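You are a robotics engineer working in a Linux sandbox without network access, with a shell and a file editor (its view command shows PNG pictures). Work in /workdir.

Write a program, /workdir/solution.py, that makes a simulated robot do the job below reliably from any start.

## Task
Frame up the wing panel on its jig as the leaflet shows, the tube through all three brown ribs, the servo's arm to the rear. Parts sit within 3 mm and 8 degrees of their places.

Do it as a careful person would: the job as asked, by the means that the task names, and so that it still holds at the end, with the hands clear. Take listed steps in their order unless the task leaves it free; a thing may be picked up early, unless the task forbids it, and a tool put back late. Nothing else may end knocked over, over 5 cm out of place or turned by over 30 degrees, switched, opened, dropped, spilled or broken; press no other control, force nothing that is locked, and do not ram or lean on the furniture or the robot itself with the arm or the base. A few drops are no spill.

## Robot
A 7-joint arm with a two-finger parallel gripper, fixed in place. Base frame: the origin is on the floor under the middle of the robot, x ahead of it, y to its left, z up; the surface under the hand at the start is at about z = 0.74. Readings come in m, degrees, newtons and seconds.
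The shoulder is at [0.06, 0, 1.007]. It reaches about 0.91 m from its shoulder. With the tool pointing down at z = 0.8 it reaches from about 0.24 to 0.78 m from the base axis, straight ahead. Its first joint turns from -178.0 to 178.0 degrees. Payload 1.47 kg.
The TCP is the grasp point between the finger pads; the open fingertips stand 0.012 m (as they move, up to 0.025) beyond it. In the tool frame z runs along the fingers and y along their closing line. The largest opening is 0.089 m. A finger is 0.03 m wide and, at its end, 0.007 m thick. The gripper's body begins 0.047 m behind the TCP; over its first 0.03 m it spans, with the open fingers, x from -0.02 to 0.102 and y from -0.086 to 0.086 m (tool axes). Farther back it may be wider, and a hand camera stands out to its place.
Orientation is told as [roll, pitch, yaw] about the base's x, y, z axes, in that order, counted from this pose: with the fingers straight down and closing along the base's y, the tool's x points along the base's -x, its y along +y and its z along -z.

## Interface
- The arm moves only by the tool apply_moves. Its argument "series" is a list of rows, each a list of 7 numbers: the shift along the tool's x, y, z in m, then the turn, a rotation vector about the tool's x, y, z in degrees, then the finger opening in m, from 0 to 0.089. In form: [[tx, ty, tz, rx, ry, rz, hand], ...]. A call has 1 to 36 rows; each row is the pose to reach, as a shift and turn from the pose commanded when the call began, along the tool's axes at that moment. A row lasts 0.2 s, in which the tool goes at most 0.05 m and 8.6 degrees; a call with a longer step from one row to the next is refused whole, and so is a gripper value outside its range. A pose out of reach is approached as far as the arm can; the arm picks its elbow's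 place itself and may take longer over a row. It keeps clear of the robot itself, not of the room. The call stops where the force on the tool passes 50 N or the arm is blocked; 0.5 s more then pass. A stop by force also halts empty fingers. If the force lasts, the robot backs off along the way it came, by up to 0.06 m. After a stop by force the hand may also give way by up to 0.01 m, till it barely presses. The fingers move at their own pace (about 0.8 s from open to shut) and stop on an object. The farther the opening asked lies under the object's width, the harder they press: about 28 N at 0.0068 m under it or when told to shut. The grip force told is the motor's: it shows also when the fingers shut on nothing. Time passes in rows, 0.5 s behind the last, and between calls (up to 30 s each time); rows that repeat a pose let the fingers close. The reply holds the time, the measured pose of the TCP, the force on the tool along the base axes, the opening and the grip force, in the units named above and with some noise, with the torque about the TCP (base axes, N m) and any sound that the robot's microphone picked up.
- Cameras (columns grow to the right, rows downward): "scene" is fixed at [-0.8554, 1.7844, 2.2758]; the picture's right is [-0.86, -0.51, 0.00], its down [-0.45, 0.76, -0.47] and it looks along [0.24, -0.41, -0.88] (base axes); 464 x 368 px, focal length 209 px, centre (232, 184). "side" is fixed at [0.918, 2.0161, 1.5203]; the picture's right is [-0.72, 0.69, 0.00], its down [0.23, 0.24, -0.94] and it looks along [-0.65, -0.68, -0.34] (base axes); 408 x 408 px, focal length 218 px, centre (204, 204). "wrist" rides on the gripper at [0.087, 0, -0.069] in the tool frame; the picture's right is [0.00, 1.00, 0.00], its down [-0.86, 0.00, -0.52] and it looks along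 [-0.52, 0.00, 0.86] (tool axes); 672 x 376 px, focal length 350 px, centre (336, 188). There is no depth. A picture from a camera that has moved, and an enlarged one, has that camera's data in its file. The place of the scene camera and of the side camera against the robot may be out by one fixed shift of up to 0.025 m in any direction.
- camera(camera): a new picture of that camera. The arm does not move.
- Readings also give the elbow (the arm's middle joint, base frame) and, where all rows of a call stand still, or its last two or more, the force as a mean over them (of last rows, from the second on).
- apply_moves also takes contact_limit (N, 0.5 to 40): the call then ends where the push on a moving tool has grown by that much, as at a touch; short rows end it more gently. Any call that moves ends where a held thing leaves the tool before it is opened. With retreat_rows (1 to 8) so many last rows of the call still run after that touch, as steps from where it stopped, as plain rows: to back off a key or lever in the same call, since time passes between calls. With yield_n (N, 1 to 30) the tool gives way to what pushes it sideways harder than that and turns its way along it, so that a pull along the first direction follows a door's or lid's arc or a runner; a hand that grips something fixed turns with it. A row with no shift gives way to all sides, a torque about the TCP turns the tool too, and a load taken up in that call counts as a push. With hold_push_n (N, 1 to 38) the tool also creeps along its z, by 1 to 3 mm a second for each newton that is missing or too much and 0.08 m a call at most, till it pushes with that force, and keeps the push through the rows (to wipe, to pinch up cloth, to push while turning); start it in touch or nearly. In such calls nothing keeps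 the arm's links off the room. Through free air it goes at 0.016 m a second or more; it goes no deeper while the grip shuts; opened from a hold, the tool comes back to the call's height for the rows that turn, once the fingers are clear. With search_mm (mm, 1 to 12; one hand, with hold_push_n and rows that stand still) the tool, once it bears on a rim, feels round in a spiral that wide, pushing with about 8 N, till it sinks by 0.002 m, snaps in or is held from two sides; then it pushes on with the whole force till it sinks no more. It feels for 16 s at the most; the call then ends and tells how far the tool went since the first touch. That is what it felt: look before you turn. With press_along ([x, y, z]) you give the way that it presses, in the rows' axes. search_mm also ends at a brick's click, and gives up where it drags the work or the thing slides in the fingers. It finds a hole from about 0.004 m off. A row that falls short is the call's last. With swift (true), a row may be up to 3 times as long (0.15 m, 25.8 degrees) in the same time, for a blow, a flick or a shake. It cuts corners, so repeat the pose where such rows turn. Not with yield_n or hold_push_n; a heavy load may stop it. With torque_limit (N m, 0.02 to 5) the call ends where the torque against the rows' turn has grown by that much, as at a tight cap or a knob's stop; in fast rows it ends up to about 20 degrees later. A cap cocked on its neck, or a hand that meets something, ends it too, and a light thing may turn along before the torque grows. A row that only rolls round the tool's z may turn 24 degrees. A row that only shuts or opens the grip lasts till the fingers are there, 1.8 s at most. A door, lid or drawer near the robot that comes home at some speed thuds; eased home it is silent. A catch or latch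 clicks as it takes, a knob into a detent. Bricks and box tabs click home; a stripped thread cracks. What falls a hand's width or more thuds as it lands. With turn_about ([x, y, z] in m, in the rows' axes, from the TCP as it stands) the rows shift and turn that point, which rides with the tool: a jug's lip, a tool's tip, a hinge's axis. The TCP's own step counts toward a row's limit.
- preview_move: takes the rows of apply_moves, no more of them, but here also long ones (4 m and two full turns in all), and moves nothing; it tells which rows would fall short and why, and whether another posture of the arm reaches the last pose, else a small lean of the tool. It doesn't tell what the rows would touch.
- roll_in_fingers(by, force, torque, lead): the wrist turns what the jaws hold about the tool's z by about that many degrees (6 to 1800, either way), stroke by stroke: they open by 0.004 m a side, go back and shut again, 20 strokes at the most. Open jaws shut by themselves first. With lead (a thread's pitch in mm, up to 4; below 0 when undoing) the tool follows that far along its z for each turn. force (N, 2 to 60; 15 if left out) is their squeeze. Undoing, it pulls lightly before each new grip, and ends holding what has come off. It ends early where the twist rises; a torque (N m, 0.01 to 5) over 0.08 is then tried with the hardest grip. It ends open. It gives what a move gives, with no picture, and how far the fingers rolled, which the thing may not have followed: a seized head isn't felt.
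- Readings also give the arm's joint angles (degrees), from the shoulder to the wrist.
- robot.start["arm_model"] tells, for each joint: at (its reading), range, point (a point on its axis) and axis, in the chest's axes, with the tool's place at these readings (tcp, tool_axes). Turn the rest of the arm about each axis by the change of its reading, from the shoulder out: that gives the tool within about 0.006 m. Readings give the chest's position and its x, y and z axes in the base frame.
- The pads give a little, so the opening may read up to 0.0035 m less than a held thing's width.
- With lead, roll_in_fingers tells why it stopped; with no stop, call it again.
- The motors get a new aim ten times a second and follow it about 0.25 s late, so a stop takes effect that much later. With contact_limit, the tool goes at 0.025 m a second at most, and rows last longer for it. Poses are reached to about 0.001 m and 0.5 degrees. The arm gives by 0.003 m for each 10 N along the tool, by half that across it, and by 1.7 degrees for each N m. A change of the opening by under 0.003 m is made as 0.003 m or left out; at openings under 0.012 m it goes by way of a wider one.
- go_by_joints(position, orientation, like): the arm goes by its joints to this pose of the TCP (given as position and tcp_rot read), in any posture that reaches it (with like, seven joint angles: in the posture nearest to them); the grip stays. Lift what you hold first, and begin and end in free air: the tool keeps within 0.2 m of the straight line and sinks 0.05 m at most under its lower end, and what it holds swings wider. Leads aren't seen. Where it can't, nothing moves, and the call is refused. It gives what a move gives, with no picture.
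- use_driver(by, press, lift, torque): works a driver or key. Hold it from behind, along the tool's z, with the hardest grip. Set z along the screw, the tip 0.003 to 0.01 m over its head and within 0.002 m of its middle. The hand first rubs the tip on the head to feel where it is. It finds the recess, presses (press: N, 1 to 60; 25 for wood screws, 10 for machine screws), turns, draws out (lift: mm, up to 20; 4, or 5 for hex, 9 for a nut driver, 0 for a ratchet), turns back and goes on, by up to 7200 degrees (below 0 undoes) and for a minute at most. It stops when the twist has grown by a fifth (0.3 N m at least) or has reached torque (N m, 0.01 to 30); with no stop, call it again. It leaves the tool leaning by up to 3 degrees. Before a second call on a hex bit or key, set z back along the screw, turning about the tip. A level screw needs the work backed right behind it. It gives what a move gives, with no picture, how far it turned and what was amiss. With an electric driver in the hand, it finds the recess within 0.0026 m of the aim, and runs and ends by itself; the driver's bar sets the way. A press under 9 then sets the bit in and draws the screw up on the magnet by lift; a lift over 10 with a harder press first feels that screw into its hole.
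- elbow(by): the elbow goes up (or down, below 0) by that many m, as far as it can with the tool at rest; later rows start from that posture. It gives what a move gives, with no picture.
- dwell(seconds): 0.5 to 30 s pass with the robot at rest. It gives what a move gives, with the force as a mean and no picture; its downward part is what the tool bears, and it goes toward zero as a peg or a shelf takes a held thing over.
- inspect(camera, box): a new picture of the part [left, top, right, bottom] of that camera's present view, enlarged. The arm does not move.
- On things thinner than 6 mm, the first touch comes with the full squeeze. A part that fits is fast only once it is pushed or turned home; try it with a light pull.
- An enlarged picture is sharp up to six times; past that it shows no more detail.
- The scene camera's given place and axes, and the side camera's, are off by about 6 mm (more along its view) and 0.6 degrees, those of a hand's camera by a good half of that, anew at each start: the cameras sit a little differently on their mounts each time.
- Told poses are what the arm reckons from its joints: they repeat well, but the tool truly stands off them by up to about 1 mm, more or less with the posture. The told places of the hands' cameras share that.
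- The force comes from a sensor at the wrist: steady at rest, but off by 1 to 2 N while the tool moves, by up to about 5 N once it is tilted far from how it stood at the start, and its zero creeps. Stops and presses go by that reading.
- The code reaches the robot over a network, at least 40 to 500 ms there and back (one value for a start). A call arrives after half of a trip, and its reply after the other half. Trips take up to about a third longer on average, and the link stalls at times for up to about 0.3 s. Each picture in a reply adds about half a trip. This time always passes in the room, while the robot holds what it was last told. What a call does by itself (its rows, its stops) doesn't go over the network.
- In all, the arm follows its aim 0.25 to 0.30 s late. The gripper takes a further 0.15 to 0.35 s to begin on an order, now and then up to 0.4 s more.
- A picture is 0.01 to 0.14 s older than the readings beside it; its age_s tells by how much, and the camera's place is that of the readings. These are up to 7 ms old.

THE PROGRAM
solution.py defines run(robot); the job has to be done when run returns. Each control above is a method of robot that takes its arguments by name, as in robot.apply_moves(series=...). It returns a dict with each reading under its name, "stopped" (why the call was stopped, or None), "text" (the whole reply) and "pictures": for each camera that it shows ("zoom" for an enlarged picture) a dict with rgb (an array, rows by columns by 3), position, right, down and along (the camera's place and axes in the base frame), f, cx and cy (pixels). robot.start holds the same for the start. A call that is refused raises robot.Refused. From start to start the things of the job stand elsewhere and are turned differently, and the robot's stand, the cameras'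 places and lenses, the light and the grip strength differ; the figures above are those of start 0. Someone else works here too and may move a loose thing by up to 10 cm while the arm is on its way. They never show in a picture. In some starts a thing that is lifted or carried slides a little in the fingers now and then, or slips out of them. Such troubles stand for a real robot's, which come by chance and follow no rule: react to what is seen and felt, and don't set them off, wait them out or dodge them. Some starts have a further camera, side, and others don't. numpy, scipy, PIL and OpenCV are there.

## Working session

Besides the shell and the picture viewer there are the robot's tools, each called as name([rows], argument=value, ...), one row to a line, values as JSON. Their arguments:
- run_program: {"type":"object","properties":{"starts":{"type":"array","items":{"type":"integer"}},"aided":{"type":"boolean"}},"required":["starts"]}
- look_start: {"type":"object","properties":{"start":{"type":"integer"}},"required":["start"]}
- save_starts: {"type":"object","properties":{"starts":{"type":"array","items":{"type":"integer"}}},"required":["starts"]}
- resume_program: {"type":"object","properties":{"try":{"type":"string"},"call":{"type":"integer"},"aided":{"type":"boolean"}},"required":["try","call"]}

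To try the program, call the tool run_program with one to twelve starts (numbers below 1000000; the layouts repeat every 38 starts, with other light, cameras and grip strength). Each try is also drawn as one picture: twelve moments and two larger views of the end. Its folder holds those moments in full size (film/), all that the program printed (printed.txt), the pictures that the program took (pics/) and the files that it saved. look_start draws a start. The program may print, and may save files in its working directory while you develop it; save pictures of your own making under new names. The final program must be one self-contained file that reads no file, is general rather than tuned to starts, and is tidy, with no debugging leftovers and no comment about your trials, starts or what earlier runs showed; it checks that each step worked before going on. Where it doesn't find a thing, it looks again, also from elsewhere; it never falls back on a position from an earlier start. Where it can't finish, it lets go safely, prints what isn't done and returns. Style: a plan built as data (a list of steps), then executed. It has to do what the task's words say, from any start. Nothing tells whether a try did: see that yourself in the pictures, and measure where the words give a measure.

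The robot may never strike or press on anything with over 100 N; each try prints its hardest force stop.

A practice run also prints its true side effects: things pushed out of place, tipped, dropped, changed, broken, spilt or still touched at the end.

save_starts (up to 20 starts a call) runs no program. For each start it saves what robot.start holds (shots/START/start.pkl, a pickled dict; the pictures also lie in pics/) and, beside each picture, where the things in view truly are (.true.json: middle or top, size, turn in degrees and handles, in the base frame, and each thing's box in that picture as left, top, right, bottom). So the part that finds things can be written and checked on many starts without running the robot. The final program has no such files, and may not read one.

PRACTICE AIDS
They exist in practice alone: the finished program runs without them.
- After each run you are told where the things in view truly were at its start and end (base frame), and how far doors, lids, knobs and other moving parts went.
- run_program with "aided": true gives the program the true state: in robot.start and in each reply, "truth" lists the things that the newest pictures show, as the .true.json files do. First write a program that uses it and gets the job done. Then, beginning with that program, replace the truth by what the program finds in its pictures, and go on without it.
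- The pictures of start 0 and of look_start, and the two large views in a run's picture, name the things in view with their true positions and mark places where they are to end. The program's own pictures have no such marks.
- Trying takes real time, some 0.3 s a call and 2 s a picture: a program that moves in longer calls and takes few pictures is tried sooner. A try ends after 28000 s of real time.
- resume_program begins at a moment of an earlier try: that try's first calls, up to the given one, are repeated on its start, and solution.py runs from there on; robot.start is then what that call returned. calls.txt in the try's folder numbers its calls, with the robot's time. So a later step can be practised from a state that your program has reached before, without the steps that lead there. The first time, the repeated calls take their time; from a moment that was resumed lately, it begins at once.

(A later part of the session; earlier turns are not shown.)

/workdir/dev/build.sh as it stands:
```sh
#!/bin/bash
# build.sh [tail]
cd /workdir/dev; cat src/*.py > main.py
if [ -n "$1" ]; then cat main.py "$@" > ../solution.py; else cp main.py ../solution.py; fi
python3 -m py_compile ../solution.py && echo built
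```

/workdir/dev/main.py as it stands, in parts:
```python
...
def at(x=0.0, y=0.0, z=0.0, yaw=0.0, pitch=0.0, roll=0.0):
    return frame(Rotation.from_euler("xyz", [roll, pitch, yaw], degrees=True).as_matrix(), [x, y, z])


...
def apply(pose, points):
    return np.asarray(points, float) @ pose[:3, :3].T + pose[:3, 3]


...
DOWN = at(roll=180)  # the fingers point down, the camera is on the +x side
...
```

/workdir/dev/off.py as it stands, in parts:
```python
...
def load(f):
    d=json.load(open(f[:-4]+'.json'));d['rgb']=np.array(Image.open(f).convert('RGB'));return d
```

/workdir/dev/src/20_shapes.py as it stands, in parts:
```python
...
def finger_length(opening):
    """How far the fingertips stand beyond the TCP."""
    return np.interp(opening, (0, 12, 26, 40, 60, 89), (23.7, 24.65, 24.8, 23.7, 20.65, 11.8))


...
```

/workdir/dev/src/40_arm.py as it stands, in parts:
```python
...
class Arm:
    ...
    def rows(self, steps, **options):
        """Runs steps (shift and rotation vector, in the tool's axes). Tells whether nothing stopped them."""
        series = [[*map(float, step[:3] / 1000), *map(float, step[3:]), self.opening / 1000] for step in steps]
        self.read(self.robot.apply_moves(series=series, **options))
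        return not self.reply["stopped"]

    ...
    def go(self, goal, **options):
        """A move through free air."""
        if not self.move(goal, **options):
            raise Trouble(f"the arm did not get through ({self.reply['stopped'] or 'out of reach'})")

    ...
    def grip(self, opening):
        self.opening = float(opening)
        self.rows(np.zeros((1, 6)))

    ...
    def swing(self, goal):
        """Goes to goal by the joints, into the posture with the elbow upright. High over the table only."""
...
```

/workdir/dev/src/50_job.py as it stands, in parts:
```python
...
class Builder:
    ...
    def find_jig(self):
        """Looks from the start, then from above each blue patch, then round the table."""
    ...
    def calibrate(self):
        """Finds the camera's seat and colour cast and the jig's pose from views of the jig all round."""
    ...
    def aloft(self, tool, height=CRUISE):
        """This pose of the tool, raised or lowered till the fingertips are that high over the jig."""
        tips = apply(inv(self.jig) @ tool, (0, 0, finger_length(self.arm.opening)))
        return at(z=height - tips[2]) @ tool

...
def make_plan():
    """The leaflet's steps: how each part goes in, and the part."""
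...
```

```bash
cd /workdir/dev; cat dbg.py trace.py t4.py off.py mont.py; ls /workdir /workdir/runs
```

```text
import pickle,time
np.set_printoptions(precision=2,suppress=True,linewidth=190)
def sh(T): return gap(np.eye(4),T)
def overlay(name,view,found=None,shapes=()):
    im=np.clip(view.rgb,0,255).astype(np.uint8)[...,::-1].copy();k=2
    im=cv2.resize(im,None,fx=k,fy=k,interpolation=cv2.INTER_CUBIC)
    def dot(p,c):
        for x,y in p:
            if abs(x)<5000 and abs(y)<5000: cv2.circle(im,(int(round((x+.5)*k-.5)),int(round((y+.5)*k-.5))),1,c,-1)
    for shape,pose in shapes:
        pts=shape.outline(apply(inv(pose),view.pose[:3,3]))[0]
        dot(view.pixels(pts,pose),(255,0,255))
    if found:
        for m in found.matches:
            if m.view is view:
                ok=abs(m.misses(found.pose))<.45
                dot(m.spots[ok],(0,255,0));dot(m.spots[~ok],(0,0,255))
    cv2.imwrite(name+'.jpg',im,[1,88])
def truth(reply,name,near):
    best=None
    for t in (reply.get('truth') or []) if not isinstance(reply.get('truth'),dict) else reply['truth'].get('things',[]):
        if name in t['name']:
            d=norm(np.array(t['centre'])*1000-near)
            if best is None or d<best[0]: best=(d,t)


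LAST={}
def instrument(robot,save=False):
    for nm in ('camera','inspect'):
        def wrapc(f):
            def g(**k):
                r=f(**k);LAST['r']=r;LAST['n']=LAST.get('n',0)+1;return r
            return g
        setattr(robot,nm,wrapc(getattr(robot,nm)))
    G=globals()
    fs=G['fit_shape'];fj=G['fit_jig']
    def fit_shape(views,shape,guess,*a,**k):
        f=fs(views,shape,guess,*a,**k)
        who=sys._getframe(1).f_code.co_name
        if who not in ('spot_part','<listcomp>','<genexpr>'):
            print(f'   fit[{who}] {f.share:.2f} {f.count}',gap(guess,f.pose),tr(shape,f.pose))
            if save or f.share<.6:
                for i,v in enumerate(views): overlay(f"v{LAST['n']:03d}_{who}_{i}",v,f,[(shape,f.pose)])
        return f
    def fit_jig(views,guess,*a,**k):
        f=fj(views,guess,*a,**k)
        who=sys._getframe(1).f_code.co_name
        if who!='calibrate': print(f'   jig[{who}] {f.share:.2f} {f.count}',gap(guess,f.pose))
        return f
    G['fit_shape']=fit_shape;G['fit_jig']=fit_jig
    rows=Arm.rows
    def rows2(self,steps,**o):
        ok=rows(self,steps,**o)
        if not ok or 'hold_push_n' in o:
            B=LAST['b'];tips=apply(inv(B.jig)@self.pose,(0,0,finger_length(self.width)))
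            print('   rows',{k:v for k,v in o.items() if k!='press_along'},'tips',tips,'F',self.force,'M',self.reply['moment'],'w %.1f'%self.width,(self.reply['stopped'] or '')[:90])
        return ok
    Arm.rows=rows2
import sys
NAMES={}
def tr(shape,pose):
    nm={id(RIB):'rib',id(TALL_SPAR):'tall',id(LOW_SPAR):'low',id(TOP_SPAR):'top spar',id(LEADING_EDGE):'leading',id(TRAILING_EDGE):'trailing',id(TUBE):'tube',id(MOUNT):'mount',id(SERVO):'wing servo'}[id(shape)]
    c=apply(pose,shape.corners);mid=apply(pose,(shape.corners.min(0)+shape.corners.max(0))/2)
    t=truth(LAST['r'],nm,mid)
    return '' if not t else f"T-m {(np.array(t['centre'])*1000-mid).round(1)} yaw {t['yaw']} tilt {t['tilt']}"

def run(robot):
    instrument(robot)
    plan=make_plan()
    b=Builder(robot,[p for _,p in plan]);a=b.arm;LAST['b']=b
    b.find_jig();b.calibrate();print('JIG',sh(b.jig),sh(b.eye.mounting))
    a.swing(b.jig@at(0,0,120)@DOWN)
    for act,p in plan:
        print(p.name,a.reply['time'])
        try:
            held=b.take(p);act(b,p,held);b.let_go(p)
            print('   ERR %.1f'%b.error(p),gap(b.place_of(p),b.lying[p]))
        except Trouble as t:
            print('   TROUBLE',t);b.let_go(p)
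import json,glob,os,sys
from PIL import Image
exec(open('/workdir/dev/main.py').read());exec(open('/workdir/dev/dbg.py').read())
def pics(run,cam='wrist'):
    return sorted(glob.glob(f'/workdir/runs/{run}/pics/*_{cam}.png'))
def load(f):
    d=json.load(open(f[:-4]+'.json'));d['rgb']=np.array(Image.open(f).convert('RGB'));return d
import cv2,numpy as np,sys
def mont(files,cols,out,scale=1.0):
    ims=[cv2.imread(f) for f in files]
    h=max(i.shape[0] for i in ims); w=max(i.shape[1] for i in ims)
    rows=(len(ims)+cols-1)//cols
    M=np.zeros((rows*h,cols*w,3),np.uint8)
    for k,i in enumerate(ims):
        M[k//cols*h:k//cols*h+i.shape[0],k%cols*w:k%cols*w+i.shape[1]]=i
    if scale!=1: M=cv2.resize(M,None,fx=scale,fy=scale,interpolation=cv2.INTER_AREA if scale<1 else cv2.INTER_CUBIC)
    cv2.imwrite(out,M)
if __name__=='__main__':
    mont(sys.argv[4:],int(sys.argv[2]),sys.argv[1],float(sys.argv[3]))
/workdir:
__pycache__
dev
pics
runs
shots
solution.py
start0

/workdir/runs:
002_start1
004_start0
005_start0
006_start0
007_start0
008_start0
009_start0
010_start0
010_start16
010_start8
011_start0
012_start0
012_start1
012_start2
012_start3
013_start3
014_start3
014_start4
```

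```bash
cd /workdir/runs/014_start4; ls | head -50; cat printed.txt | cut -c1-200 | head -230
```

```text
calls.txt
film
film.png
pics
printed.txt
solution.py
v052_sight_0.jpg
v064_sight_0.jpg
v095_sight_0.jpg
v100_locate_0.jpg
v100_locate_1.jpg
v126_sight_0.jpg
JIG [620.58 -91.02 761.65   0.03   0.06  -0.01] [-2.53  1.44 -1.1   0.4  -0.09  0.11]
tall spar 45.2
   fit[locate] 0.95 482 [ 0.26  0.01  0.37 -0.08 -0.06 -0.01] T-m [-0.8  1.  -0.9] yaw 0.0 tilt 0
   fit[take] 0.92 475 [ 0.    0.    0.02  0.09  0.01 -0.  ] T-m [-0.8  1.  -0.9] yaw 0.0 tilt 0
   fit[sight] 0.99 199 [ 0.  -0.5  0.   0.  -0.  -0.1] T-m [-0.4  1.6 -0.6] yaw -90.0 tilt 0
   jig[sight] 0.94 310 [ 0.06 -0.17 -0.09 -0.01  0.    0.04]
   rows {'hold_push_n': 6} tips [-35.98  20.63   3.07] F [-2.22  0.16  3.47] M [-0.05, 0.16, 0.03] w 2.9 
   rows {'hold_push_n': 1} tips [-36.04  20.63   3.17] F [-0.58  0.3   1.61] M [-0.08, 0.03, 0.0] w 2.9 
   jig[error] 0.94 1029 [ 0.15 -0.04 -0.13 -0.02  0.02 -0.01]
   fit[error] 0.80 400 [-3.52  0.1   0.55 -0.66  0.04 -0.01] T-m [-0.9 -2.5 -1.1] yaw -90.0 tilt 0
   ERR 3.6 [-3.52  0.1   0.55 -0.66  0.04 -0.01]
low spar 92.2
   fit[locate] 0.95 479 [ 0.19  0.03  0.03  0.17  0.1  -0.03] T-m [-0.7  1.  -0.6] yaw 0.0 tilt 0
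   fit[take] 0.90 488 [0.   0.23 0.01 0.25 0.01 0.  ] T-m [-0.7  0.8 -0.6] yaw 0.0 tilt 0
   fit[sight] 0.89 193 [ 0.   -0.36  0.    0.   -0.   -0.14] T-m [-0.8  1.1 -2.5] yaw -90.0 tilt 1
   jig[sight] 0.96 269 [-0.05 -0.09 -0.32 -0.02 -0.03 -0.07]
   rows {'hold_push_n': 6} tips [34.2  20.28  8.62] F [-2.96 -0.07  4.5 ] M [0.15, 0.12, 0.08] w 3.2 
   rows {'hold_push_n': 6} tips [34.21 20.17  4.52] F [-3.2  1.   4.7] M [-0.18, 0.06, 0.09] w 3.2 
   rows {'hold_push_n': 6} tips [34.21 20.17  4.52] F [-3.9  1.2  6.3] M [-0.17, 0.11, 0.09] w 3.2 
   rows {'hold_push_n': 6} tips [34.21 20.17  4.52] F [-3.8  1.   6.3] M [-0.13, 0.11, 0.09] w 3.2 
   rows {'hold_push_n': 6} tips [34.31 20.17  4.52] F [-3.1  0.9  4.6] M [-0.16, 0.08, 0.1] w 3.2 
   rows {'hold_push_n': 6} tips [34.31 20.17  4.52] F [-3.1  0.7  4.9] M [-0.09, 0.08, 0.1] w 3.2 
   rows {'hold_push_n': 6} tips [34.31 20.21  4.52] F [-3.   0.8  4.8] M [-0.12, 0.1, 0.1] w 3.2 
   rows {'hold_push_n': 6} tips [34.31 20.11  4.52] F [-3.1  0.8  4.7] M [-0.09, 0.07, 0.11] w 3.2 
   rows {'hold_push_n': 6} tips [34.31 20.11  4.52] F [-4.   1.1  6.4] M [-0.11, 0.09, 0.11] w 3.2 
   rows {'hold_push_n': 6} tips [34.41 20.11  4.52] F [-4.   0.8  6.3] M [-0.07, 0.09, 0.11] w 3.2 
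   rows {'hold_push_n': 6} tips [34.41 20.11  4.52] F [-5.1  0.9  8. ] M [-0.05, 0.1, 0.11] w 3.2 
   rows {'hold_push_n': 6} tips [34.41 20.11  4.52] F [-4.1  1.   6.3] M [-0.12, 0.06, 0.09] w 3.2 
   rows {'hold_push_n': 6} tips [34.41 20.11  4.52] F [-4.3  0.9  6.3] M [-0.09, 0.07, 0.09] w 3.2 
   rows {'hold_push_n': 6} tips [34.41 20.11  4.52] F [-4.1  0.7  6.3] M [-0.07, 0.08, 0.09] w 3.2 
   rows {'hold_push_n': 6} tips [34.41 20.11  4.52] F [-3.3  0.7  4.8] M [-0.06, 0.06, 0.1] w 3.2 
   rows {'hold_push_n': 6} tips [34.41 20.11  4.52] F [-3.4  0.6  4.7] M [-0.06, 0.05, 0.11] w 3.2 
   rows {'hold_push_n': 6} tips [34.41 20.11  4.52] F [-3.5  0.5  4.9] M [-0.03, 0.03, 0.1] w 3.2 
   rows {'hold_push_n': 6} tips [34.51 20.11  4.52] F [-3.4  0.6  4.8] M [-0.06, 0.05, 0.09] w 3.2 
   rows {'hold_push_n': 6} tips [34.51 20.11  4.52] F [-3.3  0.6  4.7] M [-0.02, 0.05, 0.1] w 3.2 
   rows {'hold_push_n': 1} tips [34.37 20.09  5.42] F [-1.21  0.17  1.34] M [0.0, 0.03, 0.09] w 3.2 
   jig[error] 0.95 945 [ 0.7  -0.23 -0.28 -0.1  -0.   -0.  ]
   fit[error] 0.81 398 [-0.    0.13  0.59 -0.86  0.08  0.01] T-m [-0.5  0.3 -0.9] yaw -90.0 tilt 0
   ERR 0.9 [-0.    0.13  0.59 -0.86  0.08  0.01]
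brown rib 1 175.4
   fit[locate] 0.84 176 [ 0.1  -0.08 -0.29  0.01 -0.06  0.  ] T-m [-0.7  1.1 -1.1] yaw -90.0 tilt 0
   fit[take] 0.79 124 [ 0.15 -0.14  0.    0.01  0.   -0.01] T-m [-0.8  1.2 -1.1] yaw -90.0 tilt 0
   fit[sight] 0.96 48 [-0.   -0.39  0.    0.   -0.   -0.  ] T-m [-0.6  0.2 -0.4] yaw -90.0 tilt 0
   jig[sight] 0.95 233 [ 0.83 -0.3  -0.25 -0.01 -0.02  0.01]
   rows {'hold_push_n': 6} tips [  1.14 160.42   7.82] F [-1.19 -0.35  3.25] M [0.03, 0.06, 0.0] w 3.2 
   rows {'hold_push_n': 1} tips [  0.84 160.32   7.84] F [ 0.   -0.04  1.78] M [0.05, 0.0, 0.01] w 2.9 
   jig[error] 0.94 559 [ 0.78 -0.29 -0.43 -0.04 -0.1   0.01]
   fit[error] 0.93 138 [ 0.39 -0.24  0.23  0.25  0.01 -0.11] T-m [-0.7  0.6 -0.9] yaw -90.0 tilt 0
   ERR 0.6 [ 0.39 -0.24  0.23  0.25  0.01 -0.11]
brown rib 2 211.2
   fit[locate] 0.83 176 [ 0.23  0.11  0.24  0.25 -0.03 -0.03] T-m [-0.8  1.  -1.5] yaw -90.0 tilt 0
   fit[take] 0.78 123 [ 0.63 -0.22 -0.01  0.03 -0.02  0.04] T-m [-1.5  1.2 -1.5] yaw -90.0 tilt 0
   fit[sight] 0.94 48 [-0.   -0.19  0.    0.   -0.   -0.09] T-m [-1.9  0.4 -0.2] yaw -90.0 tilt 0
   jig[sight] 0.94 260 [ 0.9  -0.34 -0.24 -0.03 -0.04  0.01]
   rows {'hold_push_n': 6} tips [ -0.56 120.2    7.56] F [-0.78 -0.13  2.98] M [0.01, 0.21, 0.01] w 2.9 
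   rows {'hold_push_n': 1} tips [ -0.77 120.2    7.76] F [-0.32  0.03  1.88] M [0.0, 0.0, 0.0] w 2.9 
   jig[error] 0.96 655 [ 0.78 -0.51 -0.49 -0.02 -0.04  0.05]
   fit[error] 0.98 144 [-0.24  0.04  0.67  0.22  0.02  0.01] T-m [-1.   0.5 -1.4] yaw -90.0 tilt 0
   ERR 0.7 [-0.24  0.04  0.67  0.22  0.02  0.01]
brown rib 3 245.0
   fit[locate] 0.85 178 [ 0.47 -0.03  0.6  -0.11 -0.08  0.04] T-m [-1.1  1.  -2. ] yaw -90.0 tilt 0
   fit[take] 0.77 121 [ 0.94  0.09 -0.01  0.09 -0.01 -0.06] T-m [-2.   0.9 -2. ] yaw -90.0 tilt 0
   fit[sight] 0.94 48 [ 0.   -0.24  0.    0.   -0.   -0.04] T-m [-2.4  0.5 -1.9] yaw -90.0 tilt 0
   jig[sight] 0.97 299 [ 0.56 -0.4  -0.19  0.02 -0.03 -0.01]
   rows {'hold_push_n': 6} tips [ 0.56 80.04  8.38] F [1.01 1.35 1.97] M [0.02, -0.03, -0.04] w 2.9 
   rows {'hold_push_n': 1} tips [ 0.52 80.04  9.18] F [1.11 1.13 1.26] M [-0.01, 0.02, -0.01] w 2.9 
   jig[error] 0.94 680 [ 0.64 -0.53 -0.26 -0.05 -0.06  0.07]
   fit[error] 0.97 140 [-0.38 -0.14  0.61  0.6   0.09 -0.11] T-m [-0.8  0.8 -1.5] yaw -90.0 tilt 0
   ERR 0.8 [-0.38 -0.14  0.61  0.6   0.09 -0.11]
pale rib 1 280.3
   fit[locate] 0.78 163 [-0.07 -0.09  0.02 -0.06 -0.08  0.02] T-m [-0.5  1.1 -1.4] yaw -90.0 tilt 0
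   fit[take] 0.74 117 [ 0.94  0.13 -0.01  0.07 -0.02 -0.04] T-m [-1.5  1.  -1.4] yaw -90.0 tilt 0
   fit[sight] 0.52 54 [-0.   -0.7   0.    0.   -0.    0.23] T-m [-1.2  0.8 -0.6] yaw -90.0 tilt 0
   jig[sight] 0.97 303 [ 0.52 -0.19 -0.08  0.05 -0.1   0.03]
   rows {'hold_push_n': 6} tips [ 0.98 40.25  8.58] F [-1.15  0.36  3.03] M [-0.02, 0.13, 0.01] w 3.2 
   rows {'hold_push_n': 1} tips [ 0.76 40.55  9.68] F [-0.65  0.37  1.94] M [-0.04, -0.01, 0.0] w 3.2 
   jig[error] 0.85 668 [ 0.91 -0.39  0.17  0.06 -0.14  0.03]
   fit[error] 0.88 133 [ 0.51 -0.13  0.03 -0.45  0.05 -0.16] T-m [-1.   1.5 -1.4] yaw -90.0 tilt 0
   ERR 0.6 [ 0.51 -0.13  0.03 -0.45  0.05 -0.16]
pale rib 2 315.2
   fit[locate] 0.78 164 [ 0.3  -0.09  0.47 -0.04 -0.13  0.02] T-m [-0.9  1.1 -1.7] yaw -90.0 tilt 0
   fit[take] 0.79 120 [ 0.34  0.2  -0.01  0.11 -0.01 -0.09] T-m [-1.2  0.9 -1.7] yaw -90.0 tilt 0
   fit[sight] 0.66 57 [-0.   -0.87  0.   -0.   -0.    0.41] T-m [-0.9  0.9 -1. ] yaw -90.0 tilt 0
   jig[sight] 0.92 311 [ 0.94 -0.28  0.12  0.08 -0.12  0.01]
   rows {'hold_push_n': 6} tips [1.   0.48 8.7 ] F [-1.06  0.3   3.39] M [0.02, 0.05, 0.02] w 3.2 
   rows {'hold_push_n': 1} tips [0.06 0.62 8.49] F [0.32 0.2  1.69] M [-0.03, -0.01, 0.01] w 3.2 
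   jig[error] 0.87 712 [ 0.85 -0.53  0.28  0.12 -0.17  0.01]
   fit[error] 0.86 134 [-0.15 -0.36 -0.45 -0.82 -0.69  0.25] T-m [-0.1  1.8 -1. ] yaw -90.0 tilt 0
   ERR 1.4 [-0.15 -0.36 -0.45 -0.82 -0.69  0.25]
pale rib 3 350.5
   fit[locate] 0.77 164 [ 0.21 -0.08 -0.07 -0.18 -0.07  0.02] T-m [-0.8  1.  -1.3] yaw -90.0 tilt 0
   fit[take] 0.72 115 [ 0.32 -0.01 -0.    0.02 -0.01  0.01] T-m [-1.1  1.1 -1.3] yaw -90.0 tilt 0
   fit[sight] 0.42 42 [-0.   -0.57  0.   -0.   -0.    0.06] T-m [-1.1  0.9 -0.9] yaw -90.0 tilt 1
   jig[sight] 0.92 251 [ 0.63 -0.14  0.06  0.05 -0.07 -0.  ]
   rows {'hold_push_n': 6} tips [  0.29 -39.27   8.32] F [-0.98  0.62  3.12] M [-0.04, 0.13, -0.01] w 3.2 
   rows {'hold_push_n': 1} tips [ -0.31 -39.07   8.44] F [ 0.02 -0.3   2.06] M [-0.06, -0.03, -0.03] w 2.9 
   jig[error] 0.91 620 [ 0.8  -0.44  0.15  0.1  -0.19 -0.01]
   fit[error] 0.73 109 [-0.5   0.37 -1.25 -1.56 -0.27  0.11] T-m [-0.8  0.8  0. ] yaw -90.0 tilt 1
   ERR 1.9 [-0.5   0.37 -1.25 -1.56 -0.27  0.11]
pale rib 4 387.9
   fit[locate] 0.77 163 [ 0.21 -0.09 -0.14 -0.14 -0.06  0.02] T-m [-0.8  1.1 -1.1] yaw -90.0 tilt 0
   fit[take] 0.75 119 [ 0.22  0.06  0.02  0.16  0.02 -0.07] T-m [-1.   1.1 -1.1] yaw -90.0 tilt 0
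   fit[sight] 0.70 74 [-0.   -1.24  0.   -0.   -0.    0.89] T-m [-1.   1.4 -0.6] yaw -90.0 tilt 0
   jig[sight] 0.95 250 [ 0.73 -0.52 -0.32  0.02 -0.06 -0.01]
   rows {'hold_push_n': 6} tips [  0.02 -79.52   7.83] F [-0.83  0.56  3.17] M [-0.01, 0.24, 0.02] w 3.2 
   rows {'hold_push_n': 1} tips [ -0.28 -79.52   7.83] F [ 0.12 -0.01  1.73] M [-0.06, 0.08, 0.03] w 3.2 
   jig[error] 0.95 575 [ 0.88 -0.38  0.14  0.14 -0.17 -0.04]
   fit[error] 0.73 109 [-0.21  0.15 -0.36  0.72 -0.89 -0.5 ] T-m [ 0.   1.4 -0.7] yaw -91.0 tilt 0
   ERR 1.5 [-0.21  0.15 -0.36  0.72 -0.89 -0.5 ]
pale rib 5 425.1
   fit[locate] 0.78 162 [ 0.18  0.01 -0.22  0.   -0.11  0.01] T-m [-0.8  1.  -1.2] yaw -90.0 tilt 0
   fit[take] 0.74 118 [ 0.17  0.07  0.01  0.04  0.01 -0.07] T-m [-1.   0.9 -1.2] yaw -90.0 tilt 0
   fit[sight] 0.88 52 [ 0.   -0.73  0.    0.   -0.    0.27] T-m [-2.5  1.3 -1.1] yaw -90.0 tilt 1
   jig[sight] 0.99 223 [ 0.76 -0.46 -0.43  0.01 -0.03  0.01]
   rows {'hold_push_n': 6} tips [   0.47 -120.02    8.56] F [-0.57  0.98  3.11] M [-0.02, 0.03, 0.01] w 3.2 
   rows {'hold_push_n': 1} tips [  -0.37 -120.12    8.55] F [1.12 0.69 2.06] M [-0.04, -0.02, 0.02] w 3.2 
   jig[error] 0.89 425 [ 0.82 -0.39  0.03 -0.04 -0.12  0.02]
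   fit[error] 0.83 123 [-0.41 -0.53 -0.24 -0.34 -1.   -0.01] T-m [-0.8  0.9 -1. ] yaw -90.0 tilt 0
   ERR 1.5 [-0.41 -0.53 -0.24 -0.34 -1.   -0.01]
pale rib 6 463.2
   fit[locate] 0.77 162 [-0.03 -0.14 -0.18 -0.09 -0.05  0.01] T-m [-0.6  1.1 -1.1] yaw -90.0 tilt 0
   fit[take] 0.73 116 [0.48 0.01 0.01 0.09 0.01 0.03] T-m [-1.1  1.1 -1.1] yaw -90.0 tilt 0
   fit[sight] 0.67 72 [ 0.   -1.17 -0.    0.    0.    0.98] T-m [-0.5  2.  -1. ] yaw -90.0 tilt 0
   jig[sight] 0.97 147 [ 0.56 -0.48 -0.42 -0.   -0.03  0.04]
   rows {'hold_push_n': 6} tips [   0.49 -159.58    8.38] F [-0.95  0.88  3.18] M [-0.02, 0.2, 0.03] w 3.2 
   rows {'hold_push_n': 1} tips [  -0.01 -159.48    8.48] F [ 0.26 -0.08  1.95] M [-0.02, 0.07, 0.04] w 3.2 
   jig[error] 0.96 299 [ 0.86 -0.2  -0.28  0.05 -0.02 -0.01]
   fit[error] 0.80 121 [ 0.08  0.1   0.23  0.52 -0.04 -0.9 ] T-m [-0.5  1.3 -0.9] yaw -91.0 tilt 0
   ERR 1.1 [ 0.08  0.1   0.23  0.52 -0.04 -0.9 ]
tube 501.2
   fit[locate] 0.87 136 [ 0.63  0.46 -0.41  2.79 -0.08  0.07] T-m [-0.9  1.6 -0.4] yaw -90.0 tilt 0
   fit[take] 0.93 82 [-0.22  0.22 -0.01  0.01 -0.   -0.04] T-m [-1.1  1.4 -0.4] yaw -90.0 tilt 0
   fit[sight] 0.89 55 [-0.   -0.23  0.    0.    0.    0.11] T-m [-1.3  1.9 -0.6] yaw -90.0 tilt 2
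   jig[sight] 1.00 137 [ 0.86 -0.61 -0.13 -0.04  0.04  0.07]
   rows {'contact_limit': 5} tips [-13.62 296.34   7.62] F [0.  1.4 0.2] M [-0.07, 0.01, 0.0] w 7.5 stopped in row 10: the force on the tool changed by as much as was asked; the commanded po
   rows {'contact_limit': 5} tips [-12.35 296.4    7.92] F [ 0.3  0.9 -0.2] M [-0.02, 0.03, 0.01] w 7.5 stopped in row 5: the force on the tool changed by as much as was asked; the commanded pos
   jig[error] 0.99 222 [ 0.6  -0.67 -0.41 -0.05  0.04  0.05]
   fit[error] 0.90 129 [ 0.22  0.58 -0.48 -7.61  0.25 -0.3 ] T-m [-0.2  0.9 -0.2] yaw -90.0 tilt 0
   ERR 2.1 [ 0.22  0.58 -0.48 -7.61  0.25 -0.3 ]
servo mount 559.8
   fit[locate] 0.72 233 [ 0.03 -0.18 -0.31  0.37  0.    0.29] T-m [-0.3  0.4 -0.9] yaw -138.0 tilt 0
   fit[take] 0.86 121 [ 0.05 -0.02 -0.01 -0.04 -0.01  0.25] T-m [-0.4  0.4 -0.9] yaw -138.0 tilt 0
   fit[sight] 0.54 51 [-0.47  0.43 -0.   -0.   -0.   -1.03] T-m [-0.2  1.2 -0.7] yaw -90.0 tilt 1
   jig[sight] 0.98 174 [ 0.83  0.   -0.78  0.02 -0.02  0.05]
   rows {'hold_push_n': 6} tips [ 24.13 -59.65  15.06] F [0.84 0.61 1.46] M [-0.04, 0.07, 0.01] w 5.6 
   rows {'hold_push_n': 6} tips [ 25.16 -59.35  14.06] F [0.  0.7 5.3] M [-0.02, 0.05, 0.02] w 5.6 
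   rows {'hold_push_n': 6} tips [ 25.96 -59.75  13.86] F [-0.4  1.   5.6] M [-0.03, 0.06, 0.0] w 5.6 
   rows {'hold_push_n': 6} tips [ 25.96 -59.75  13.86] F [-1.4  1.3  7. ] M [-0.03, 0.06, -0.01] w 5.6 
   rows {'hold_push_n': 6} tips [ 25.86 -59.85  13.86] F [-0.9  1.2  7.1] M [-0.03, 0.08, 0.0] w 5.6 
   rows {'hold_push_n': 6} tips [ 25.46 -59.95  13.86] F [-0.6  1.2  6.8] M [-0.05, 0.07, 0.01] w 5.6 
   rows {'hold_push_n': 6} tips [ 25.46 -59.99  13.86] F [-0.6  1.   6.9] M [-0.03, 0.08, 0.01] w 5.6 
   rows {'hold_push_n': 6} tips [ 25.76 -59.99  13.86] F [-0.6  0.9  6.8] M [-0.02, 0.09, 0.01] w 5.6 
   rows {'hold_push_n': 6} tips [ 25.86 -59.89  13.86] F [-1.1  1.   7.1] M [-0.01, 0.06, -0.01] w 5.6 
   rows {'hold_push_n': 6} tips [ 25.96 -59.89  13.86] F [-0.3  0.8  5.6] M [-0.03, 0.07, -0.01] w 5.6 
   rows {'hold_push_n': 6} tips [ 25.96 -59.99  13.86] F [0.5 0.6 4. ] M [-0.04, 0.02, 0.01] w 5.6 
   rows {'hold_push_n': 6} tips [ 25.96 -60.09  13.86] F [-0.3  0.8  5.6] M [-0.02, 0.07, -0.01] w 5.6 
   rows {'hold_push_n': 6} tips [ 25.96 -60.09  13.86] F [-0.3  0.9  5.7] M [-0.03, 0.07, -0.01] w 5.6 
   rows {'hold_push_n': 6} tips [ 25.9  -60.19  13.86] F [0.8 0.2 6.3] M [-0.04, 0.09, 0.0] w 5.6 
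   rows {'hold_push_n': 6} tips [ 25.96 -60.29  13.76] F [-0.9  1.   7.1] M [-0.02, 0.09, -0.02] w 5.6 
   rows {'hold_push_n': 1} tips [ 24.18 -59.75  13.86] F [1.15 0.49 2.65] M [-0.05, 0.01, 0.01] w 5.6 
   jig[error] 0.98 348 [ 0.77 -0.78 -0.43  0.05 -0.06  0.04]
   fit[error] 0.70 128 [0.14 0.4  1.43 1.77 1.27 1.34] T-m [-0.7  0.7 -1.6] yaw -89.0 tilt 0
   ERR 2.7 [0.14 0.4  1.43 1.77 1.27 1.34]
servo 625.5
   fit[locate] 0.50 50 [-1.52  3.22 -1.45  8.98  2.37  3.96] T-m [1.1 2.  1. ] yaw -3.0 tilt 0
   TROUBLE it is not where it was
trailing edge 640.3
   fit[locate] 0.88 257 [ 0.47 -0.14  0.31 -0.74  0.04  0.  ] T-m [-1.   1.1 -1.3] yaw 0.0 tilt 0
   fit[take] 0.89 127 [ 0.   -0.1   0.02  0.05  0.01 -0.02] T-m [-1.   1.2 -1.3] yaw 0.0 tilt 0
   fit[sight] 0.88 66 [-0.   -0.64  0.    0.   -0.   -0.03] T-m [-0.9  1.5 -0.7] yaw -90.0 tilt 1
   jig[sight] 0.98 55 [ 0.54 -0.31 -0.31  0.02  0.02  0.03]
   rows {'hold_push_n': 6} tips [74.23 19.81  7.02] F [-0.21  0.72  5.05] M [-0.01, 0.02, 0.0] w 25.6 
   rows {'hold_push_n': 6} tips [74.23 19.71  7.02] F [0.2 1.  5.8] M [-0.02, 0.03, 0.0] w 25.6 
   rows {'hold_push_n': 6} tips [74.23 19.71  7.02] F [0.2 0.9 5.9] M [-0.02, 0.02, 0.0] w 25.6 
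   rows {'hold_push_n': 6} tips [74.28 19.71  7.02] F [-0.9  1.1  7.2] M [-0.02, 0.01, -0.03] w 25.6 
   rows {'hold_push_n': 6} tips [74.23 19.71  7.02] F [0.2 0.9 5.8] M [-0.01, 0.03, -0.02] w 25.6 
   rows {'hold_push_n': 6} tips [74.33 19.71  7.02] F [0.  1.  5.7] M [-0.01, 0.01, -0.02] w 25.6 
   rows {'hold_push_n': 6} tips [74.43 19.61  7.02] F [-0.1  1.   5.7] M [-0.02, 0.0, 0.03] w 25.6 
   rows {'hold_push_n': 6} tips [74.53 19.51  7.02] F [-0.1  1.2  5.8] M [-0.07, 0.01, -0.02] w 25.6 
   rows {'hold_push_n': 6} tips [74.48 19.51  7.02] F [-1.   1.3  7.2] M [-0.06, 0.02, 0.03] w 25.6 
   rows {'hold_push_n': 6} tips [73.93 19.41  7.02] F [-2.4  0.6  7.8] M [0.03, 0.04, 0.08] w 25.6 
   rows {'hold_push_n': 6} tips [74.03 19.41  7.02] F [-2.2  0.7  7.8] M [-0.02, 0.05, 0.07] w 25.6 
   rows {'hold_push_n': 6} tips [73.23 19.71  7.12] F [-2.4  0.7  7.7] M [-0.05, 0.02, -0.02] w 25.6 
   rows {'hold_push_n': 6} tips [73.19 19.71  7.12] F [-1.5  0.5  6.1] M [-0.04, 0.03, -0.01] w 25.6 
   rows {'hold_push_n': 6} tips [73.29 19.71  7.12] F [-1.5  0.6  6.3] M [-0.05, 0.02, -0.07] w 25.6 
   rows {'hold_push_n': 6} tips [74.26 19.77  7.13] F [-0.1  0.8  5.5] M [0.0, -0.01, -0.01] w 25.6 
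   rows {'hold_push_n': 6} tips [74.56 19.87  7.13] F [0.1 1.1 5.6] M [-0.06, 0.0, -0.01] w 25.6 
   rows {'hold_push_n': 6} tips [75.   19.67  7.13] F [2.1 0.3 4.6] M [-0.15, -0.02, 0.0] w 25.6 
   rows {'hold_push_n': 6} tips [75.   19.57  7.13] F [1.9 0.2 4.6] M [-0.06, -0.03, 0.03] w 25.6 
   rows {'hold_push_n': 6} tips [75.01 19.51  7.13] F [1.9 0.1 4.6] M [-0.06, -0.03, 0.03] w 25.6 
   rows {'hold_push_n': 1} tips [73.33 19.91  6.92] F [1.28 0.   2.79] M [0.0, 0.01, -0.02] w 25.6 
   jig[error] 0.88 345 [ 0.72 -0.44 -0.57 -0.04  0.01  0.04]
   fit[error] 0.85 233 [-0.17  3.04  4.69 18.73  0.18  0.09] T-m [-1.1  1.3 -0.9] yaw -90.0 tilt 19
   ERR 9.6 [-0.17  3.04  4.69 18.73  0.18  0.09]
leading edge 720.3
   fit[locate] 0.97 251 [ 0.58 -0.19  0.17  0.07 -0.12 -0.03] T-m [-1.1  1.2 -0.7] yaw 0.0 tilt 0
   fit[take] 0.89 126 [-0.    0.1  -0.    0.01  0.    0.02] T-m [-1.1  1.1 -0.7] yaw 0.0 tilt 0
   fit[sight] 0.92 60 [-0.   -0.54 -0.    0.    0.   -0.11] T-m [-0.4  1.2 -0.3] yaw -90.0 tilt 0
   jig[sight] 1.00 35 [ 1.14  0.   -0.25  0.   -0.    0.  ]
   rows {'hold_push_n': 6} tips [-69.74  18.83  14.21] F [-1.39  0.48  5.58] M [-0.1, 0.09, 0.02] w 10.8 
   rows {'hold_push_n': 6} tips [-69.84  18.73  14.11] F [-1.6  0.2  6.2] M [-0.05, 0.08, 0.01] w 10.8 
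   rows {'hold_push_n': 6} tips [-70.41  19.23   5.71] F [0.7 0.3 0. ] M [-0.04, 0.09, 0.01] w 10.8 
   rows {'hold_push_n': 6} tips [-70.06  19.22  -0.19] F [-2.7  0.9  7.5] M [-0.09, 0.14, 0.03] w 10.8 
   rows {'hold_push_n': 1} tips [-70.31  19.42  -0.09] F [0.15 0.34 1.45] M [-0.05, 0.07, 0.01] w 10.8 
   jig[error] 0.78 259 [ 1.16 -0.48 -0.7  -0.02  0.03  0.09]
   fit[error] 0.91 211 [-0.18  0.02 -1.03 -5.23  0.05 -0.05] T-m [-0.7  0.4  1. ] yaw -90.0 tilt 0
   ERR 2.1 [-0.18  0.02 -1.03 -5.23  0.05 -0.05]
top spar 775.1
   fit[locate] 0.90 226 [ 0.61 -0.03 -0.13  0.81 -0.01  0.04] T-m [-1.2  1.1 -0.4] yaw 0.0 tilt 0
   fit[take] 0.89 128 [ 0.    0.24 -0.01  0.   -0.01 -0.01] T-m [-1.2  0.9 -0.4] yaw 0.0 tilt 0
   fit[sight] 0.53 49 [-0.   -0.43  0.    0.   -0.    0.06] T-m [-1.3  1.   0.1] yaw -90.0 tilt 1
   jig[sight] 0.86 100 [ 1.41 -0.56 -0.56 -0.01  0.05  0.09]
   rows {'hold_push_n': 6} tips [-34.69  19.42  17.56] F [-3.12  0.56  3.39] M [-0.14, 0.15, 0.08] w 8.1 
   rows {'hold_push_n': 1} tips [-34.74  19.62  17.66] F [-2.49  0.08  1.72] M [-0.18, 0.11, 0.08] w 8.1 
   jig[error] 0.76 277 [ 0.98 -0.61 -0.8  -0.03  0.07  0.08]
   fit[error] 0.74 162 [ 0.46  0.8   0.62  1.88 -0.15 -0.03] T-m [-0.3  1.1 -0.6] yaw -90.0 tilt 0
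   ERR 1.5 [ 0.46  0.8   0.62  1.88 -0.15 -0.03]
```

```bash
cd /workdir; ls shots | head -50; ls shots/0 shots/0/pics; python3 -c "
import json,glob
f=glob.glob('shots/0/pics/*scene.true.json')[0]
d=json.load(open(f))
print(type(d))
for t in (d if isinstance(d,list) else d.get('things',d)): print(t)
"
```

```text
0
1
10
11
12
13
14
15
16
17
18
19
2
20
21
22
23
24
25
26
27
28
29
3
30
31
32
33
34
35
36
37
4
5
6
7
8
9
shots/0:
pics
start.pkl

shots/0/pics:
000_scene.json
000_scene.png
000_scene.true.json
000_side.json
000_side.png
000_side.true.json
000_wrist.json
000_wrist.png
000_wrist.true.json
<class 'dict'>
{'name': 'tall slotted spar', 'centre': [0.5, -0.316, 0.757], 'size': [0.344, 0.003, 0.016], 'yaw': 0.0, 'tilt': 0, 'foot_top_z': [0.749, 0.765], 'box': [212, 57, 236, 67]}
{'name': 'root rib', 'centre': [0.411, 0.248, 0.761], 'size': [0.003, 0.124, 0.025], 'yaw': -90.0, 'tilt': 0, 'foot_top_z': [0.749, 0.774]}
{'name': 'root rib', 'centre': [0.576, 0.211, 0.761], 'size': [0.003, 0.124, 0.025], 'yaw': -90.0, 'tilt': 0, 'foot_top_z': [0.749, 0.774]}
{'name': 'root rib', 'centre': [0.411, 0.137, 0.761], 'size': [0.003, 0.124, 0.025], 'yaw': -90.0, 'tilt': 0, 'foot_top_z': [0.749, 0.774]}
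{'name': 'wing rib', 'centre': [0.411, 0.285, 0.761], 'size': [0.003, 0.124, 0.025], 'yaw': -90.0, 'tilt': 0, 'foot_top_z': [0.749, 0.774]}
{'name': 'wing rib', 'centre': [0.411, 0.211, 0.761], 'size': [0.003, 0.124, 0.025], 'yaw': -90.0, 'tilt': 0, 'foot_top_z': [0.749, 0.774]}
{'name': 'wing rib', 'centre': [0.411, 0.174, 0.761], 'size': [0.003, 0.124, 0.025], 'yaw': -90.0, 'tilt': 0, 'foot_top_z': [0.749, 0.774]}
{'name': 'wing rib', 'centre': [0.576, 0.285, 0.761], 'size': [0.003, 0.124, 0.025], 'yaw': -90.0, 'tilt': 0, 'foot_top_z': [0.749, 0.774]}
{'name': 'wing rib', 'centre': [0.576, 0.248, 0.761], 'size': [0.003, 0.124, 0.025], 'yaw': -90.0, 'tilt': 0, 'foot_top_z': [0.749, 0.774]}
{'name': 'wing rib', 'centre': [0.576, 0.174, 0.761], 'size': [0.003, 0.124, 0.025], 'yaw': -90.0, 'tilt': 0, 'foot_top_z': [0.749, 0.774]}
{'name': 'carbon joiner tube', 'centre': [0.37, 0.02, 0.761], 'size': [0.15, 0.008, 0.008], 'yaw': -90.0, 'tilt': 0, 'foot_top_z': [0.757, 0.765]}
{'name': 'carbon top spar', 'centre': [0.5, -0.384, 0.762], 'size': [0.344, 0.008, 0.006], 'yaw': 0.0, 'tilt': 0, 'foot_top_z': [0.759, 0.765]}
{'name': 'leading edge strip', 'centre': [0.5, -0.418, 0.766], 'size': [0.344, 0.011, 0.014], 'yaw': 0.0, 'tilt': 0, 'foot_top_z': [0.759, 0.773], 'box': [216, 52, 241, 62]}
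{'name': 'trailing edge strip', 'centre': [0.5, -0.464, 0.763], 'size': [0.344, 0.026, 0.009], 'yaw': 0.0, 'tilt': 0, 'foot_top_z': [0.759, 0.768], 'box': [218, 51, 243, 60]}
{'name': 'sunscreen', 'centre': [0.365, 0.535, 0.781], 'size': [0.04, 0.026, 0.082], 'yaw': -100.0, 'tilt': 0, 'foot_top_z': [0.74, 0.822]}
{'name': 'wing jig', 'centre': [0.52, -0.09, 0.759], 'size': [0.38, 0.2, 0.021], 'yaw': -90.0, 'tilt': 0, 'foot_top_z': [0.749, 0.77], 'box': [196, 60, 228, 84]}
```

```bash
cd /workdir/dev; python3 -c "
import cv2
im=cv2.imread('leaf_s.png');print(im.shape)
cv2.imwrite('/tmp/l.png',cv2.resize(im,None,fx=1000/im.shape[1],fy=1000/im.shape[1],interpolation=cv2.INTER_AREA))
"; ls /workdir/runs/009_start0 /workdir/runs/014_start3/film
```

```text
(752, 1344, 3)
/workdir/runs/009_start0:
cal00.pkl
cal00.png
cal01.pkl
cal01.png
cal02.pkl
cal02.png
cal03.pkl
cal03.png
cal04.pkl
cal04.png
cal05.pkl
cal05.png
cal06.pkl
cal06.png
calls.txt
end0.pkl
end0.png
end1.pkl
end1.png
end2.pkl
end2.png
film
film.png
mount0.pkl
mount0.png
mount1.pkl
mount1.png
mount2.pkl
mount2.png
mount3.pkl
mount3.png
pics
printed.txt
rib0.pkl
rib0.png
rib1.pkl
rib1.png
rib2.pkl
rib2.png
ribb0.pkl
ribb0.png
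ribb1.pkl
ribb1.png
ribb2.pkl
ribb2.png
ribw.pkl
ribw.png
servo0.pkl
servo0.png
servo1.pkl
servo1.png
servo2.pkl
servo2.png
servo3.pkl
servo3.png
solution.py

/workdir/runs/014_start3/film:
00_0s.png
01_36s.png
02_59s.png
03_95s.png
04_136s.png
05_191s.png
06_237s.png
07_326s.png
08_448s.png
09_584s.png
10_649s.png
11_725s.png
```

View /tmp/l.png

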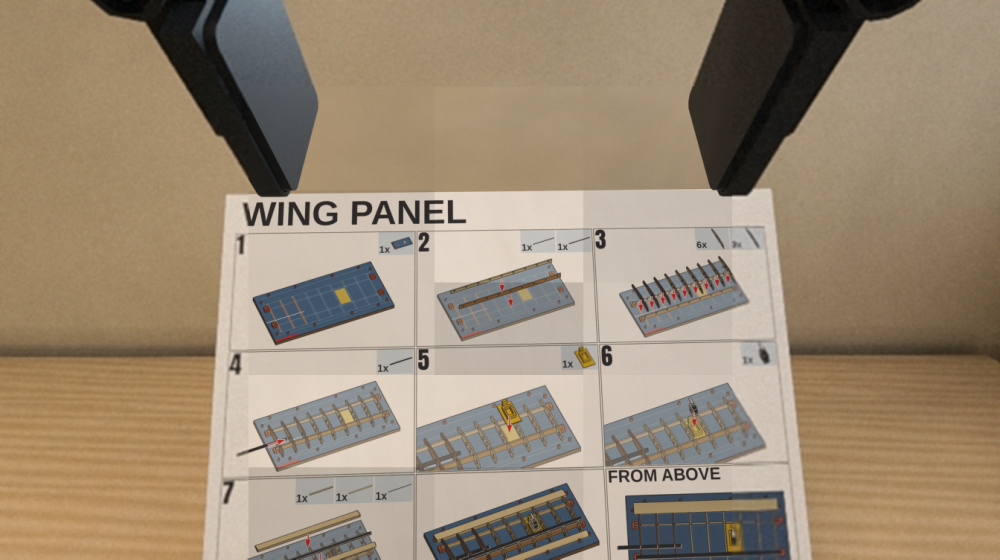

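View /workdir/runs/014_start3/film.png

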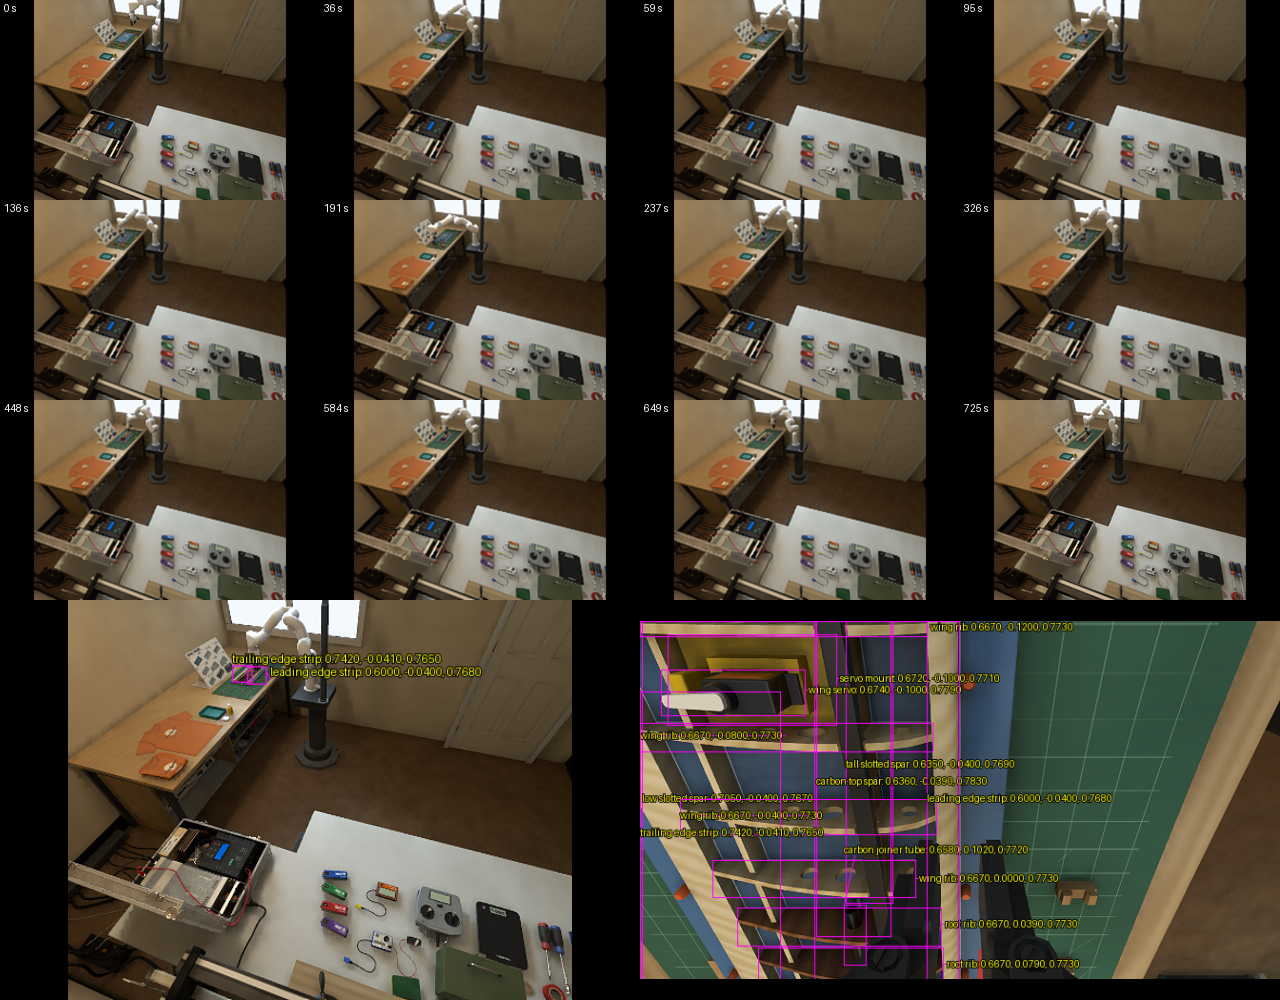

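```bash
cd /workdir/runs/009_start0; python3 /workdir/dev/mont.py /tmp/m.png 2 0.9 servo0.png servo1.png servo2.png servo3.png; python3 -c "
import cv2;print(cv2.imread('/tmp/m.png').shape)"; ls /workdir/runs/014_start3/pics | head -20; ls /workdir/runs/014_start3/pics | wc -l; cat /workdir/runs/014_start3/calls.txt | head -40
```

```text
(677, 1210, 3)
000_scene.json
000_scene.png
000_side.json
000_side.png
000_wrist.json
000_wrist.png
003_wrist.json
003_wrist.png
007_wrist.json
007_wrist.png
010_wrist.json
010_wrist.png
014_wrist.json
014_wrist.png
017_wrist.json
017_wrist.png
021_wrist.json
021_wrist.png
025_wrist.json
025_wrist.png
274
1 3.6 s go_by_joints
2 4.6 s dwell
3 4.7 s camera
4 6.0 s go_by_joints
5 7.1 s dwell
6 7.1 s camera
7 8.5 s go_by_joints
8 9.6 s dwell
9 9.6 s camera
10 11.3 s go_by_joints
11 12.3 s dwell
12 12.4 s camera
13 13.9 s go_by_joints
14 15.0 s dwell
15 15.0 s camera
16 17.1 s go_by_joints
17 18.1 s dwell
18 18.2 s camera
19 21.1 s go_by_joints
20 22.2 s dwell
21 22.2 s camera
22 23.7 s go_by_joints
23 24.7 s dwell
24 24.8 s camera
25 28.8 s go_by_joints
26 29.9 s dwell
27 29.9 s camera
28 31.4 s go_by_joints
29 32.4 s dwell
30 32.5 s camera
31 35.6 s go_by_joints
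32 36.7 s dwell
33 39.7 s apply_moves
34 39.7 s camera
35 41.1 s apply_moves
36 41.2 s camera
37 43.4 s apply_moves
38 43.4 s camera
39 44.9 s apply_moves
40 44.9 s camera
```

View /tmp/m.png

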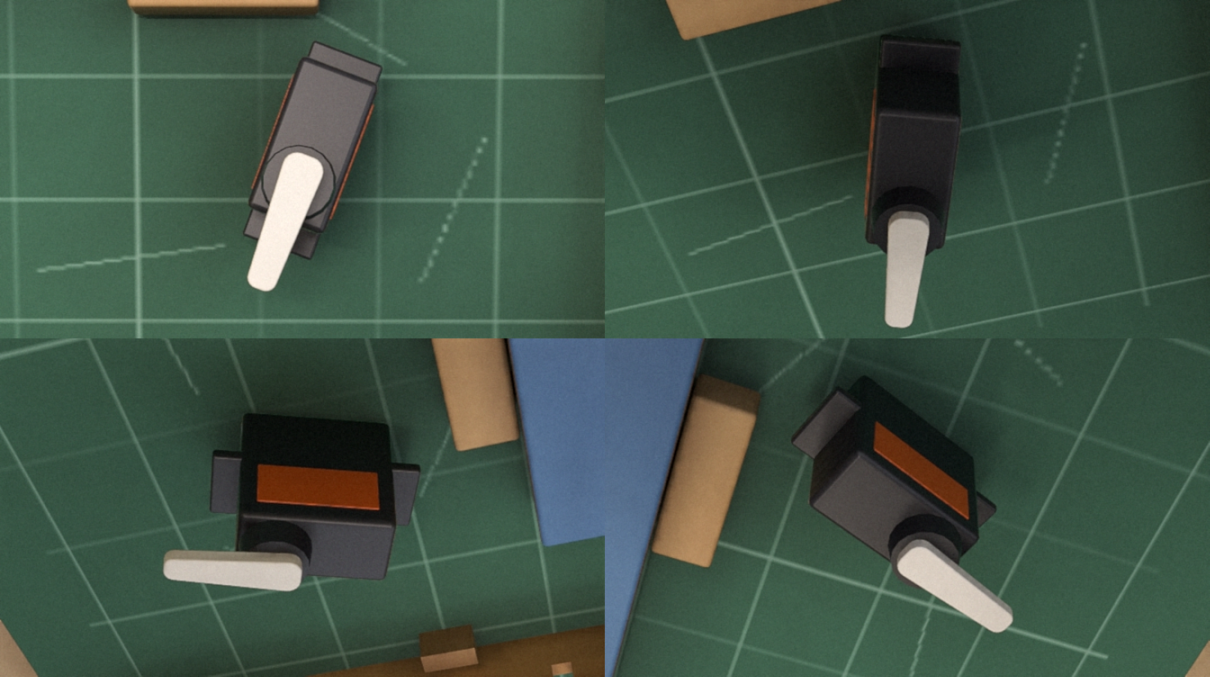

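```bash
cd /workdir/dev; cat > t5.py <<'EOF'

def run(robot):
    plan=make_plan()
    b=Builder(robot,[p for _,p in plan]);a=b.arm
    b.find_jig();b.calibrate()
    a.swing(b.jig@at(0,0,120)@DOWN)
    a.grip(5)
    def say(w):
        print(w,apply(inv(b.jig)@a.pose,(0,0,finger_length(a.width))),a.force,a.reply['contact_force'],a.reply['moment'],a.reply['time'])
    T=b.aloft(b.jig@at(0,20,0)@DOWN,3)
    a.go(T,pace=10);say('above');a.go(T,rest=2);say('again');a.go(T,rest=2);say('again')
    def step(x,y,z,n=2):
        a.rows([np.array([x,y,z,0,0,0.])]*(n+1));say(f'step {x} {y} {z}')
    step(0,0,2);step(0,0,2);step(0,0,0);step(0,0,0);step(0,0,1);step(0,0,1);step(0,0,0);step(0,0,-1);step(0,0,-1);step(0,0,-1);step(0,0,-1);step(0,0,-1)
    for k in range(5): step(0,0.3,0)
    for k in range(5): step(0,-0.3,0)
    for k in range(5): step(0.3,0,0)
    for k in range(5): step(-0.3,0,0)
    print(a.reply['text'])
EOF
./build.sh dbg.py t5.py
```

```text
built
```

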